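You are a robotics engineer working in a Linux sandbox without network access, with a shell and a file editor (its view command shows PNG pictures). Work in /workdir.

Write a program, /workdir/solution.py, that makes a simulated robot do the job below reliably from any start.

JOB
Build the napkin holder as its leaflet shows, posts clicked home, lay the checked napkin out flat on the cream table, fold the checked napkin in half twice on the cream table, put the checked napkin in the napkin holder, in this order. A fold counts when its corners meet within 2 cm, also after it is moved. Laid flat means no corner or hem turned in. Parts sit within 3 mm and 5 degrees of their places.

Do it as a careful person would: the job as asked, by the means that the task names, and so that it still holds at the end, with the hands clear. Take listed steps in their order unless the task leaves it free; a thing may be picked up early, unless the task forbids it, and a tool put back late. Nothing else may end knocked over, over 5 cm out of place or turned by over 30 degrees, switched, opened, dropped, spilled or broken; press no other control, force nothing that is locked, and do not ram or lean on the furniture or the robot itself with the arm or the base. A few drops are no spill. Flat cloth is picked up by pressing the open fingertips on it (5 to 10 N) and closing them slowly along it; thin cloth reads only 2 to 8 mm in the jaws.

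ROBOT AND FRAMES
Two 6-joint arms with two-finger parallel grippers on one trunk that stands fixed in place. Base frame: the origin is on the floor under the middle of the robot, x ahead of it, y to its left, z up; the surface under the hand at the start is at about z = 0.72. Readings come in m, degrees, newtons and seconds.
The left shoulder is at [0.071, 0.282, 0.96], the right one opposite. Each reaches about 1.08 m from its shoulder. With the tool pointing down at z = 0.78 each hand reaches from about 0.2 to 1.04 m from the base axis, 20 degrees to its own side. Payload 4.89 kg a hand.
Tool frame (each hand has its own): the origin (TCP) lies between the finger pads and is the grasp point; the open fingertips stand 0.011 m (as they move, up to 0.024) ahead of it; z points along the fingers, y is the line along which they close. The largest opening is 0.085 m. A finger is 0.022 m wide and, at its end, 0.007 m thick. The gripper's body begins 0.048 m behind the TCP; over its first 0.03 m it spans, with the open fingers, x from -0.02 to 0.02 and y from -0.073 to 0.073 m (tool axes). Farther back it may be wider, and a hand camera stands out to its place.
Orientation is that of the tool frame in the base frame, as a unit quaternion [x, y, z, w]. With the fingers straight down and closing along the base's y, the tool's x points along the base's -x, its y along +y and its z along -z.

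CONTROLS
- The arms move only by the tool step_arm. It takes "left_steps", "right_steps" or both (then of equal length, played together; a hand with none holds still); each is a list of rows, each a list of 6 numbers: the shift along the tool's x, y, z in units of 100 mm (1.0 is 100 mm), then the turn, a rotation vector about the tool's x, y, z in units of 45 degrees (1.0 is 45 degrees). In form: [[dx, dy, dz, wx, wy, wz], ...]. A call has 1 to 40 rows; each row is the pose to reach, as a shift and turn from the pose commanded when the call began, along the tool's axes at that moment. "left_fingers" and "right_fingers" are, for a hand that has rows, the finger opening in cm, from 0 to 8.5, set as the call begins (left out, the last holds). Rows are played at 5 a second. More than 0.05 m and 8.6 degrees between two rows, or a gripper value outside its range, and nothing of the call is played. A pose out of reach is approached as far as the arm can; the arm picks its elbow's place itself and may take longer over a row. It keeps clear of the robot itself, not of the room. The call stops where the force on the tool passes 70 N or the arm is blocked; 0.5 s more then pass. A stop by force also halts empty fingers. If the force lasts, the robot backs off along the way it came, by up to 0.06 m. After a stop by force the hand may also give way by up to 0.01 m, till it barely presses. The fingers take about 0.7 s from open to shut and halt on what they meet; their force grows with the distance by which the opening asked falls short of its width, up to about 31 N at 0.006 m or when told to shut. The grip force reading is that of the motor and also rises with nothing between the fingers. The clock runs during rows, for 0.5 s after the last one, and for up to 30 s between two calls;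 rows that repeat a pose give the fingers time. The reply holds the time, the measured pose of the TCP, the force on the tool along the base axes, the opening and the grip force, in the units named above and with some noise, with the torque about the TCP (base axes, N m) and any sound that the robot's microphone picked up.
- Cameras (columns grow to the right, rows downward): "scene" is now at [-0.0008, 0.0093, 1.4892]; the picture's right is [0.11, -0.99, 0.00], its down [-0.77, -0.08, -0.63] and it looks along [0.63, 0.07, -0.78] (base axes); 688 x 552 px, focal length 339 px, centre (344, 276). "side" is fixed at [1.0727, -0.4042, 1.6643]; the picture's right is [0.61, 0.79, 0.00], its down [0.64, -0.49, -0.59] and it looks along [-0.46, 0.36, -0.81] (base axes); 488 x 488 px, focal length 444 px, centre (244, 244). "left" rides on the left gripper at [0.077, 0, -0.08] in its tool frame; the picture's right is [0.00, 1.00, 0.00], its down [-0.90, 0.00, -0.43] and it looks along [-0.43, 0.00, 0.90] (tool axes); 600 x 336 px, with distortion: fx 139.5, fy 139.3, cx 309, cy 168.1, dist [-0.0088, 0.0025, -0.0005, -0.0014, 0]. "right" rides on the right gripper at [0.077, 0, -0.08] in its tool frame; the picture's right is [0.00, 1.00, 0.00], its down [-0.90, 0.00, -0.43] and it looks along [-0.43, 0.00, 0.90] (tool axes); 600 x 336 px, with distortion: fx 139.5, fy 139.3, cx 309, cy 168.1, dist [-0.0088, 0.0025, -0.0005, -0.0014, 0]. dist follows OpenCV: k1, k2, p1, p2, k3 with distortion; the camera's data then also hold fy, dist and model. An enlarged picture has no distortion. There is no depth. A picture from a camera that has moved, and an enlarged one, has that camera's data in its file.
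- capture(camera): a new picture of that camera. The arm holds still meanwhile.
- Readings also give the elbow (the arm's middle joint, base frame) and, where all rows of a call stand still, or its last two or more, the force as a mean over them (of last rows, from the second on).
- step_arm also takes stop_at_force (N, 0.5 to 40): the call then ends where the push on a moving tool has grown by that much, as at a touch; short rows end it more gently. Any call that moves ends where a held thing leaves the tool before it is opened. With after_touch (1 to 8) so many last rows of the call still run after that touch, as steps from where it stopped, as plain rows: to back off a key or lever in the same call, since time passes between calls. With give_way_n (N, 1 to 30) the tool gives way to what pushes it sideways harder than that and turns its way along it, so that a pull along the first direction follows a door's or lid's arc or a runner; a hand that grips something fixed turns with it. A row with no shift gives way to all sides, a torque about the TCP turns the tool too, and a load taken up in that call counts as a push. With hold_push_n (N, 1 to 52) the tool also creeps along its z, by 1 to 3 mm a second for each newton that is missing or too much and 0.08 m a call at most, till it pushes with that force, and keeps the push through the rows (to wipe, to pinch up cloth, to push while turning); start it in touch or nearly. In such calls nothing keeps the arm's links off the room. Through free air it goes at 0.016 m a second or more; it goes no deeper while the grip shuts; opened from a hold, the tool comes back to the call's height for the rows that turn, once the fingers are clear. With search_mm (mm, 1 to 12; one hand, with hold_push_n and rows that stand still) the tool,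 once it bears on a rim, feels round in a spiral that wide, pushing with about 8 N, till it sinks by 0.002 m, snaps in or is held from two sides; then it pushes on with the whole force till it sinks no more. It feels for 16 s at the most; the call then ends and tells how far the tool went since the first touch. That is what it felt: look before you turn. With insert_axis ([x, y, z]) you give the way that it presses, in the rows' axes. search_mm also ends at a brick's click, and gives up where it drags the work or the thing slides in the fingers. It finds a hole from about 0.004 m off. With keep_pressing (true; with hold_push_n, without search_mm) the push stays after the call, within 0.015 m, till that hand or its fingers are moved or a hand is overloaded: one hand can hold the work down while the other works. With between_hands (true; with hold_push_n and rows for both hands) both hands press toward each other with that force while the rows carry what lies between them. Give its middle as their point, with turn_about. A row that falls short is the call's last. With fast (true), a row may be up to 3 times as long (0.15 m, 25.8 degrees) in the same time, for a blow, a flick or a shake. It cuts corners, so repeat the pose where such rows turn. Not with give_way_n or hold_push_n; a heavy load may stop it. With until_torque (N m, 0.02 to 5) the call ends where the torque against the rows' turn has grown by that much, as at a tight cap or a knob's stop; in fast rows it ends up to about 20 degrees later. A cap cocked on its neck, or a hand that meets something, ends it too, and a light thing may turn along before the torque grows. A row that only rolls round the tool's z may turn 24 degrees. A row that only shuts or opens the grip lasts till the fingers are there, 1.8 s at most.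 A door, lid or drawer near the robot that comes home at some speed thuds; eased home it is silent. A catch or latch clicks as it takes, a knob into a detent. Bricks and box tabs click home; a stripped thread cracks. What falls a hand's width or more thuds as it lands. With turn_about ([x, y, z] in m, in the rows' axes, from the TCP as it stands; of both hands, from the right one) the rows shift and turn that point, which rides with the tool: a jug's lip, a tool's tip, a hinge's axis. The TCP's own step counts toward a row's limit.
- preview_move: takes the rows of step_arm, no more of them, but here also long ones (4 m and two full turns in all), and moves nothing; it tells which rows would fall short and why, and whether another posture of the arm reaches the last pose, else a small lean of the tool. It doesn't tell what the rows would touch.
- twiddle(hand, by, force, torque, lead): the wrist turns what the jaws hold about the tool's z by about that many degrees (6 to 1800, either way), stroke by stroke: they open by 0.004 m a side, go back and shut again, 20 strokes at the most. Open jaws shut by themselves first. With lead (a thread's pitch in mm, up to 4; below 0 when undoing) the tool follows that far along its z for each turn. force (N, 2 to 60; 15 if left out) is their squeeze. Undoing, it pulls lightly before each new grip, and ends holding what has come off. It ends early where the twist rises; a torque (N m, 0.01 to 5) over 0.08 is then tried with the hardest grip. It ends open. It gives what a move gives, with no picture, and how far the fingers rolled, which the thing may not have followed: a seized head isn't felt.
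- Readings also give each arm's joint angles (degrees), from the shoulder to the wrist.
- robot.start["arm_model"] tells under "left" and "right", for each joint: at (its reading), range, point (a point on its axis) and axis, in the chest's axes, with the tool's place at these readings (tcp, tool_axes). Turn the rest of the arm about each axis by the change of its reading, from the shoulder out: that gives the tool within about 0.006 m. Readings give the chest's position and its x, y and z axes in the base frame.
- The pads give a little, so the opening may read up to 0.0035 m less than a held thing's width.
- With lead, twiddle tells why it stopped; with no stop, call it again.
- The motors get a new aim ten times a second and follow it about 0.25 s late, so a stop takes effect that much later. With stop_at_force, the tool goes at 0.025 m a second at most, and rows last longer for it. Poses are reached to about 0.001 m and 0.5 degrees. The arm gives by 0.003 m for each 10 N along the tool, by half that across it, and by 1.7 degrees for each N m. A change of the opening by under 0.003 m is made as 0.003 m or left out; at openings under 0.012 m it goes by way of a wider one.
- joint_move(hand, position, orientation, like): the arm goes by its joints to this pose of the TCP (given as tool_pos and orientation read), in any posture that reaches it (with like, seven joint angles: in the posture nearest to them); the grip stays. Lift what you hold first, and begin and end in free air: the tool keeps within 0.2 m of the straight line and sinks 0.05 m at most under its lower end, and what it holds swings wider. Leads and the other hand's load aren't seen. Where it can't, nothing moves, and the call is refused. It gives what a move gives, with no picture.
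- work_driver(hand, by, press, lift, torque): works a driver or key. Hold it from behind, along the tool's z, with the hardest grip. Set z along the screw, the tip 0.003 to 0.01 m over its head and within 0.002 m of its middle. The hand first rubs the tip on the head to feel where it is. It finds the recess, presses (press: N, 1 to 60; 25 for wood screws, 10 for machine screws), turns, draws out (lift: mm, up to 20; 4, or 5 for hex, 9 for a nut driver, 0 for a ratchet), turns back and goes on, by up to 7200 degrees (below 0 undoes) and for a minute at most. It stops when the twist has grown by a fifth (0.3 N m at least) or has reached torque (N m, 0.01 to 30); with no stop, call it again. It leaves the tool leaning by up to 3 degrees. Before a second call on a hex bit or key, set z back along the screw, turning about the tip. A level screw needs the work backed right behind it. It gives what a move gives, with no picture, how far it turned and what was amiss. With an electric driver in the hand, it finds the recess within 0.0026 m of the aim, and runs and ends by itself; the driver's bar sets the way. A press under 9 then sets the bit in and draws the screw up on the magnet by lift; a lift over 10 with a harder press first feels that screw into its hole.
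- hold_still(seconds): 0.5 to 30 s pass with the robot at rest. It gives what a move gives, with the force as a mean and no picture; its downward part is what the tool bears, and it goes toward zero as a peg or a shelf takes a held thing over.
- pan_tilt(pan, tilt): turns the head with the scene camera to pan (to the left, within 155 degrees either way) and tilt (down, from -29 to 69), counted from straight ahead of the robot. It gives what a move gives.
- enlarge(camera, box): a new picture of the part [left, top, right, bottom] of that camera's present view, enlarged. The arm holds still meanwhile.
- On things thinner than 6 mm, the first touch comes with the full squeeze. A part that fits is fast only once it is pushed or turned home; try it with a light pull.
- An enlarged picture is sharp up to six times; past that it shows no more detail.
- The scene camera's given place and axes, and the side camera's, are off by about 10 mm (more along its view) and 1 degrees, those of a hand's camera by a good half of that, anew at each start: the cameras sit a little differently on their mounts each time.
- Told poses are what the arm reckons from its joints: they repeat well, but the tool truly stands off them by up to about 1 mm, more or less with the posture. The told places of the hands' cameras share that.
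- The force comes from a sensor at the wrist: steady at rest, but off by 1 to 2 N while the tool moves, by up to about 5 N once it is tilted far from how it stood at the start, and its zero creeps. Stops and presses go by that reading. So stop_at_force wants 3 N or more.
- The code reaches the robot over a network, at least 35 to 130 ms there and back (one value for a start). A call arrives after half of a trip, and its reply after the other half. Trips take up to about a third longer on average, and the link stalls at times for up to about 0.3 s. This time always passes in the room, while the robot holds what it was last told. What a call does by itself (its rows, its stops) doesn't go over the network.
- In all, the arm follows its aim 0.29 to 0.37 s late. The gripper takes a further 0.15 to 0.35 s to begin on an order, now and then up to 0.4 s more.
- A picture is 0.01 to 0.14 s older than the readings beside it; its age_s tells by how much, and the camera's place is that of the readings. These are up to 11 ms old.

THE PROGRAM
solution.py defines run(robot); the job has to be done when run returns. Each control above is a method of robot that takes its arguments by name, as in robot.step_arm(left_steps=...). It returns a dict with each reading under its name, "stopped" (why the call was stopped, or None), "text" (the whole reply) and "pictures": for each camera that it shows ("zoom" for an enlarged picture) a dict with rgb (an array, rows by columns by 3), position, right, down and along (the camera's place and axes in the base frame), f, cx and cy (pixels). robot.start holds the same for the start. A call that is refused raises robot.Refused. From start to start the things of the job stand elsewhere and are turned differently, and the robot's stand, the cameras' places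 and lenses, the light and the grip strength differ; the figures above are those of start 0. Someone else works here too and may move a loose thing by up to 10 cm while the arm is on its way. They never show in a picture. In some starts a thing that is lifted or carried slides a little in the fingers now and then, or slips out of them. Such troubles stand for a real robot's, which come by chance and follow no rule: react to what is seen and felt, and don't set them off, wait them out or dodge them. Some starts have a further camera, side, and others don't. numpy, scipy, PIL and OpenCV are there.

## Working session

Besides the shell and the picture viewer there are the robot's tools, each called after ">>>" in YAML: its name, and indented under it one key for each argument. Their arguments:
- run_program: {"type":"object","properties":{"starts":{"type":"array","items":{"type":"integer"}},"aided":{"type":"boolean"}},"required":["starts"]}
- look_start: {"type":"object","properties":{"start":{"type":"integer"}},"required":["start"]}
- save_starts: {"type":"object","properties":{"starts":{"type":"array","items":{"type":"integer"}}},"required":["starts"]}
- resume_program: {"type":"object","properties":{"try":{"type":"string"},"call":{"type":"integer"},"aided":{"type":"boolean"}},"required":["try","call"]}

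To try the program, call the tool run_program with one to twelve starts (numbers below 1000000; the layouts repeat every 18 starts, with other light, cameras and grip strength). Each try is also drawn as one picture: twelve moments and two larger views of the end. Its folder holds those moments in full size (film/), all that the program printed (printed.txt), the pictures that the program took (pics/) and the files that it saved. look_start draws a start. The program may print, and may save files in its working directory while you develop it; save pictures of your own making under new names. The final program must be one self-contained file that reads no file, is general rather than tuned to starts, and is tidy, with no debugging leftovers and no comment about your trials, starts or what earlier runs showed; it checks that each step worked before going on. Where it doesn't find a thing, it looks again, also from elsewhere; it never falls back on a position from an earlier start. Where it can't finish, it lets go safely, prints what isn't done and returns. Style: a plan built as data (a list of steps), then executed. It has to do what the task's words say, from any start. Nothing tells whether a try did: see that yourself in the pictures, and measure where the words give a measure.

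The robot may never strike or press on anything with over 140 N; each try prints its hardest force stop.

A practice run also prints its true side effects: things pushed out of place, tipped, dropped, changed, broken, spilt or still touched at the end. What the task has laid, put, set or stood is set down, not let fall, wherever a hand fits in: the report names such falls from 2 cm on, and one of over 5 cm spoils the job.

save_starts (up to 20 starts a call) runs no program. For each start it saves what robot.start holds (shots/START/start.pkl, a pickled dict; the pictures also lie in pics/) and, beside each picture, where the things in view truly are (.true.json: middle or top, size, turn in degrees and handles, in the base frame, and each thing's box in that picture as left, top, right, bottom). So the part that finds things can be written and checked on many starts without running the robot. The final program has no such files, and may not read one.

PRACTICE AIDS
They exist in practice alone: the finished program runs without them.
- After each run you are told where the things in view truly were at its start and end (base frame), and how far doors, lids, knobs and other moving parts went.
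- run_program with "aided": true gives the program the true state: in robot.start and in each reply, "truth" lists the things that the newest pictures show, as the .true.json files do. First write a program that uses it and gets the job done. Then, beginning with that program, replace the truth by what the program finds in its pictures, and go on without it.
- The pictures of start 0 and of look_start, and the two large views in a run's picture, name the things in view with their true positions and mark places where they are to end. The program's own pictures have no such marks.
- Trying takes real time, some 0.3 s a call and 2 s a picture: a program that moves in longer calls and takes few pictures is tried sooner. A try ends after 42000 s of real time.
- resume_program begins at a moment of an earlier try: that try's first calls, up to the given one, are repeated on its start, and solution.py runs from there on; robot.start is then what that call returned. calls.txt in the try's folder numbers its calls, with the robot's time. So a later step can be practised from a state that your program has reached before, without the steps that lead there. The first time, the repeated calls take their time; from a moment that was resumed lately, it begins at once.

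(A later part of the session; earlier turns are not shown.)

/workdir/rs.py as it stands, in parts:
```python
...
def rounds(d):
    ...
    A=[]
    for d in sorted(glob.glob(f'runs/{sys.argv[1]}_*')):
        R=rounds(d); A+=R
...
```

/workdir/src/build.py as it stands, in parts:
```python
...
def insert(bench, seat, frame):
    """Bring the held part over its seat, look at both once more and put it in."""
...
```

View /workdir/tmp/out1.png

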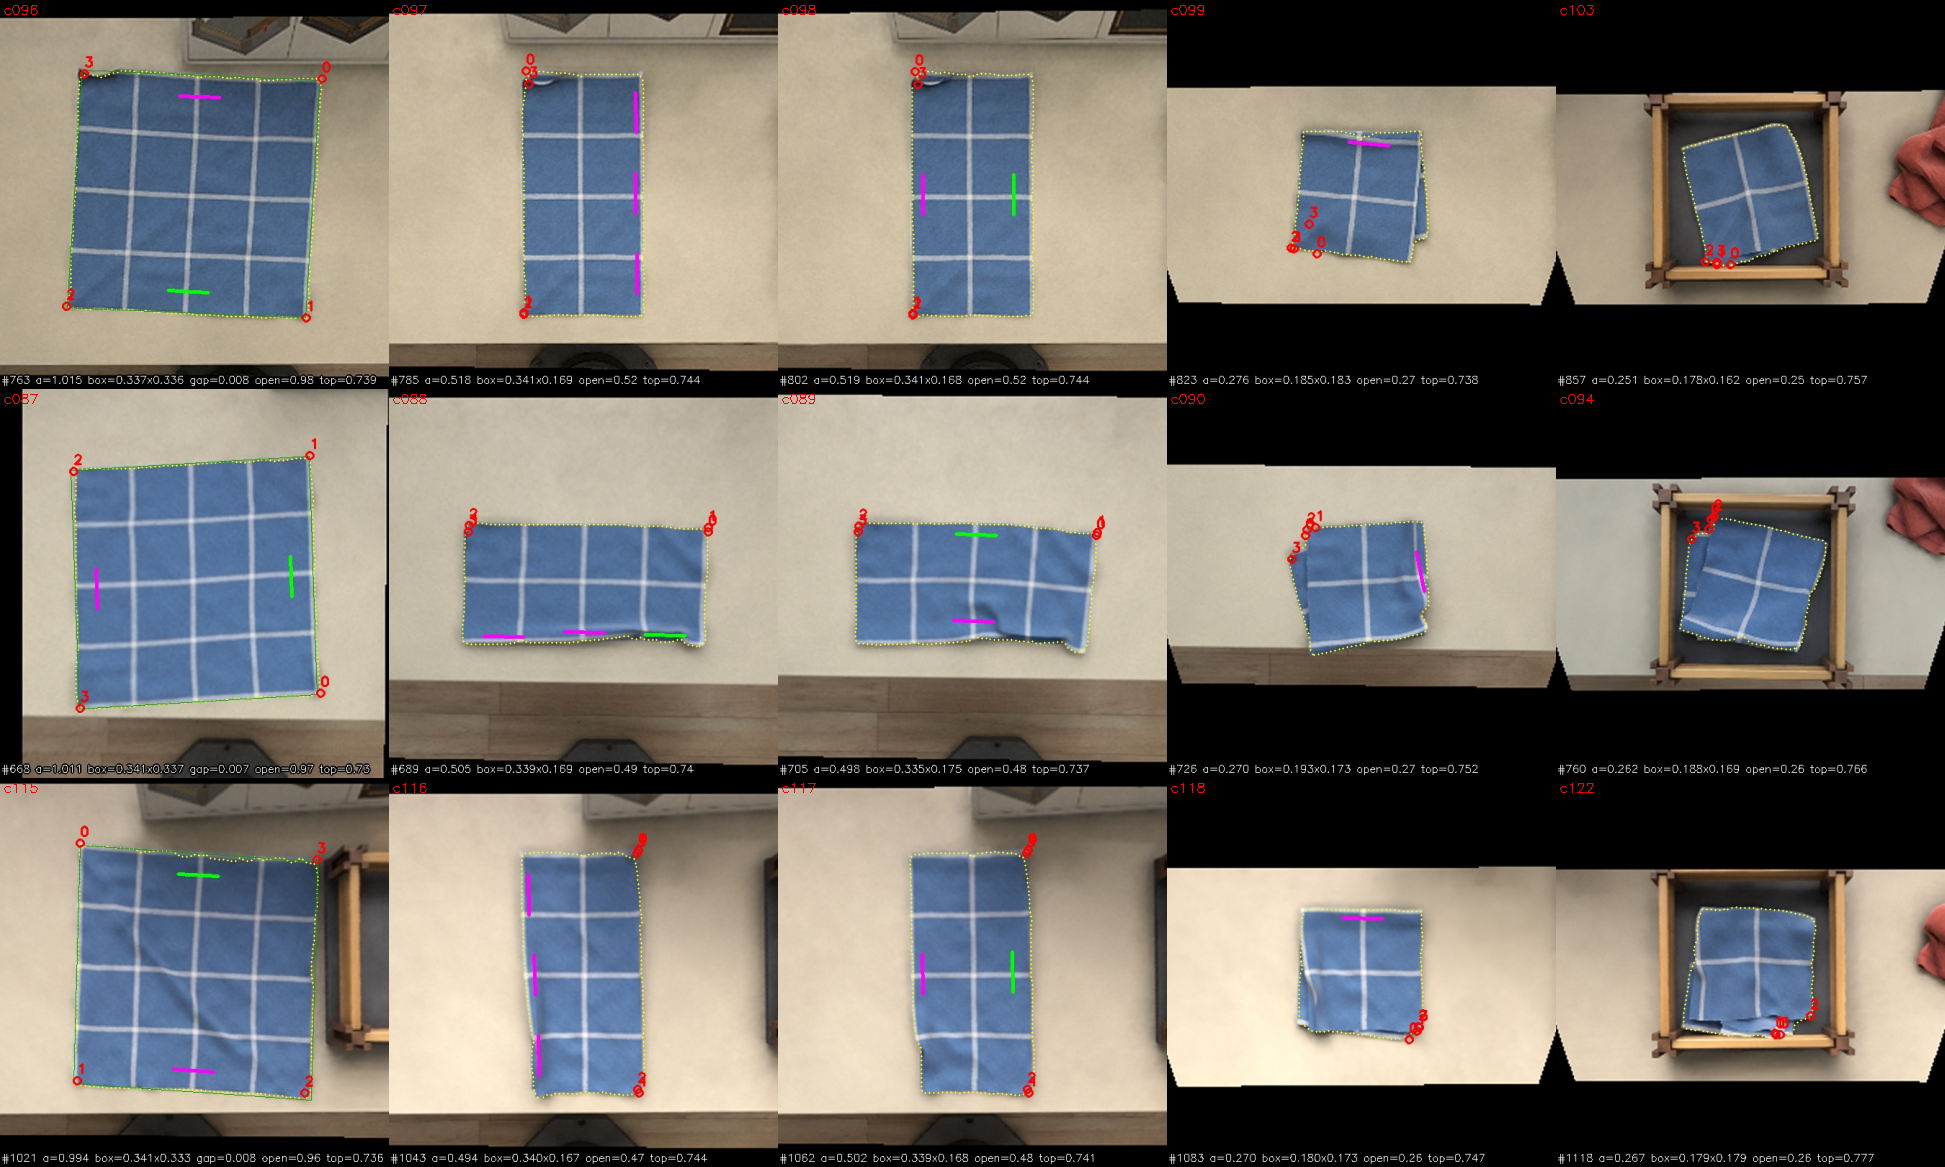

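View /workdir/tmp/out.png

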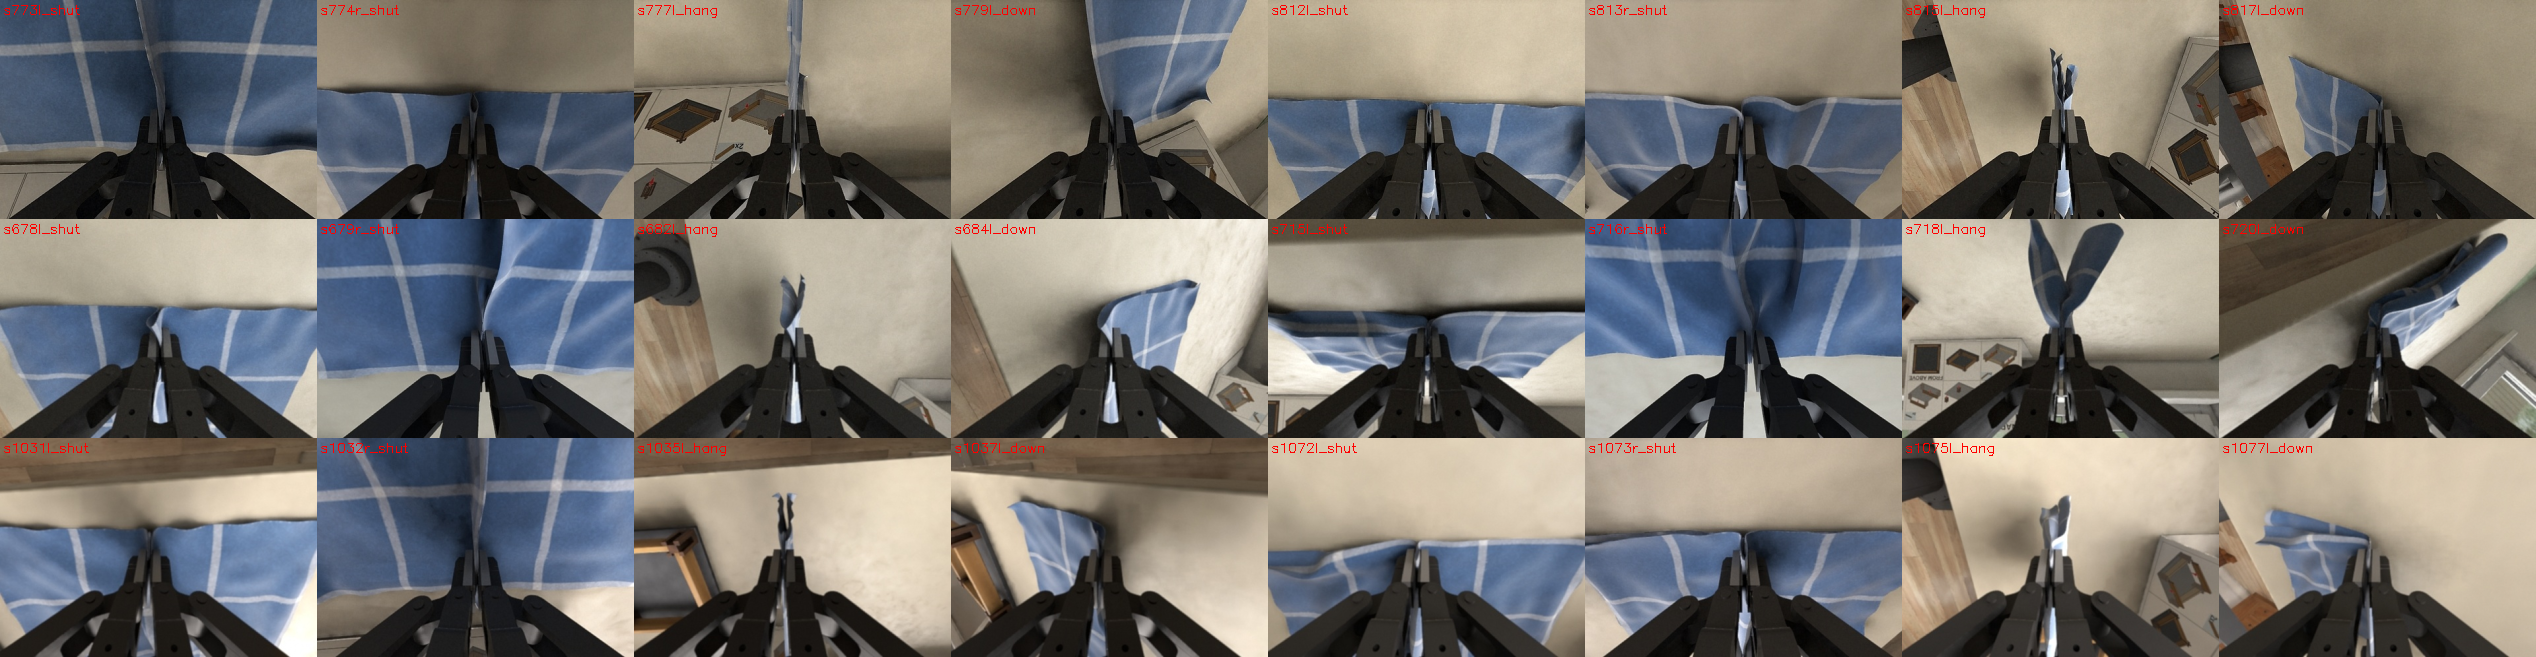

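```bash
cd /workdir; cat > tmp/sq.py <<'E'
"""sq.py RUN 'cond' : before / hang / after pictures of rounds"""
import sys,glob,os,re; sys.path.insert(0,'/workdir')
from rs import rounds
import cv2,numpy as np
rows=[]; S=int(os.environ.get('S',300)); K=int(os.environ.get('K',3))
for d in sorted(glob.glob(f'runs/{sys.argv[1]}_*')):
    for r in rounds(d):
        if r['after'] and not r['trouble'] and eval(sys.argv[2],dict(r,d=d)):
            hang=[f for f in glob.glob(d+'/s*_hang.png') if r['before']['call']<int(re.search(r'/s(\d+)',f)[1])<r['after'][0]['call']]
            fs=[f"{d}/c{r['before']['n']:03d}.jpg"]+hang[:1]+[f"{d}/c{a['n']:03d}.jpg" for a in r['after'][:K]]
            ims=[cv2.resize(cv2.imread(f)[(slice(40,-20),slice(30,-30)) if '/c' in f else slice(None)],(S,S),interpolation=cv2.INTER_AREA) for f in fs]
            cv2.putText(ims[0],f"{d.split('start')[1]} c{r['before']['n']} {r['holds']} way{r['way']} spin{r['spin']} {'scr' if r['scrape'] else ''}",(2,14),0,.5,(0,0,255),1)
            rows.append(np.hstack(ims+[np.zeros((S,S,3),np.uint8)]*(K+2-len(ims))))
a,b=map(int,sys.argv[3:5]) if len(sys.argv)>3 else (0,99); print(len(rows)); rows=rows[a:b]
if len(rows)>6: rows+=[rows[0]*0]*(len(rows)%2); rows=[np.hstack([x,np.full((S,8,3),255,np.uint8),y]) for x,y in zip(rows[::2],rows[1::2])]
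cv2.imwrite('tmp/out.png',np.vstack(rows))
E
S=330 python3 tmp/sq.py 062 "holds=='dd' and scrape"
```

```text
6
```

View /workdir/tmp/out.png

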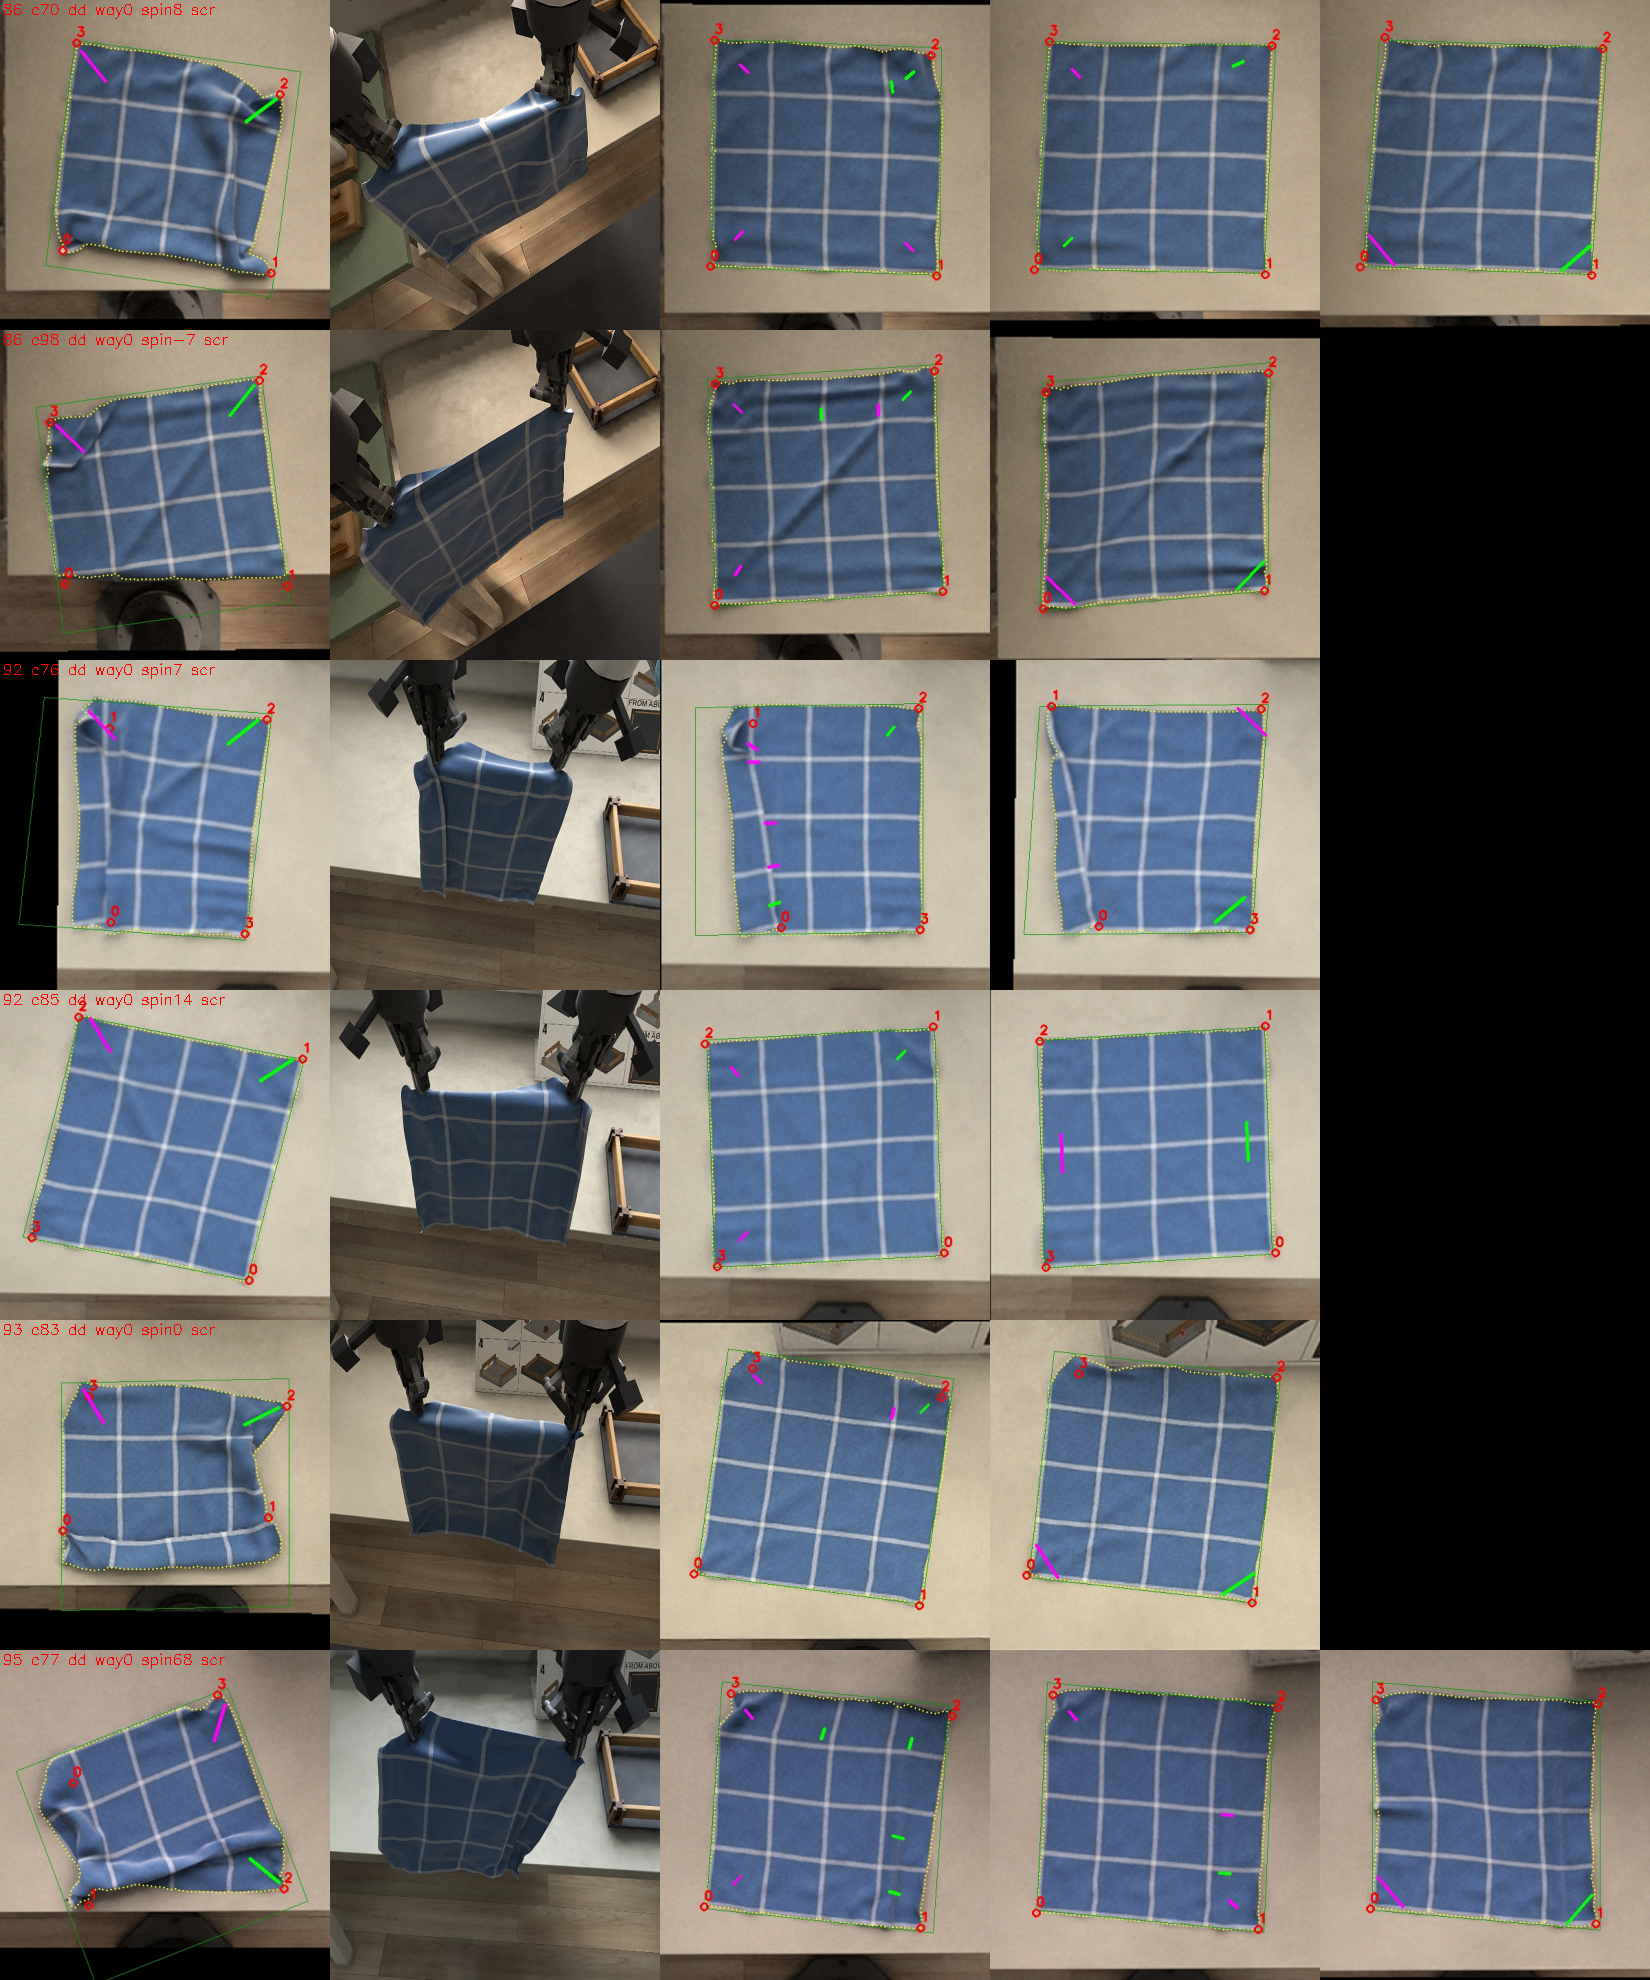

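```bash
cd /workdir; S=250 K=2 python3 tmp/sq.py 062 "not flip and not scrape and 'd' in holds and after[0]['a']>.6"
```

```text
20
```

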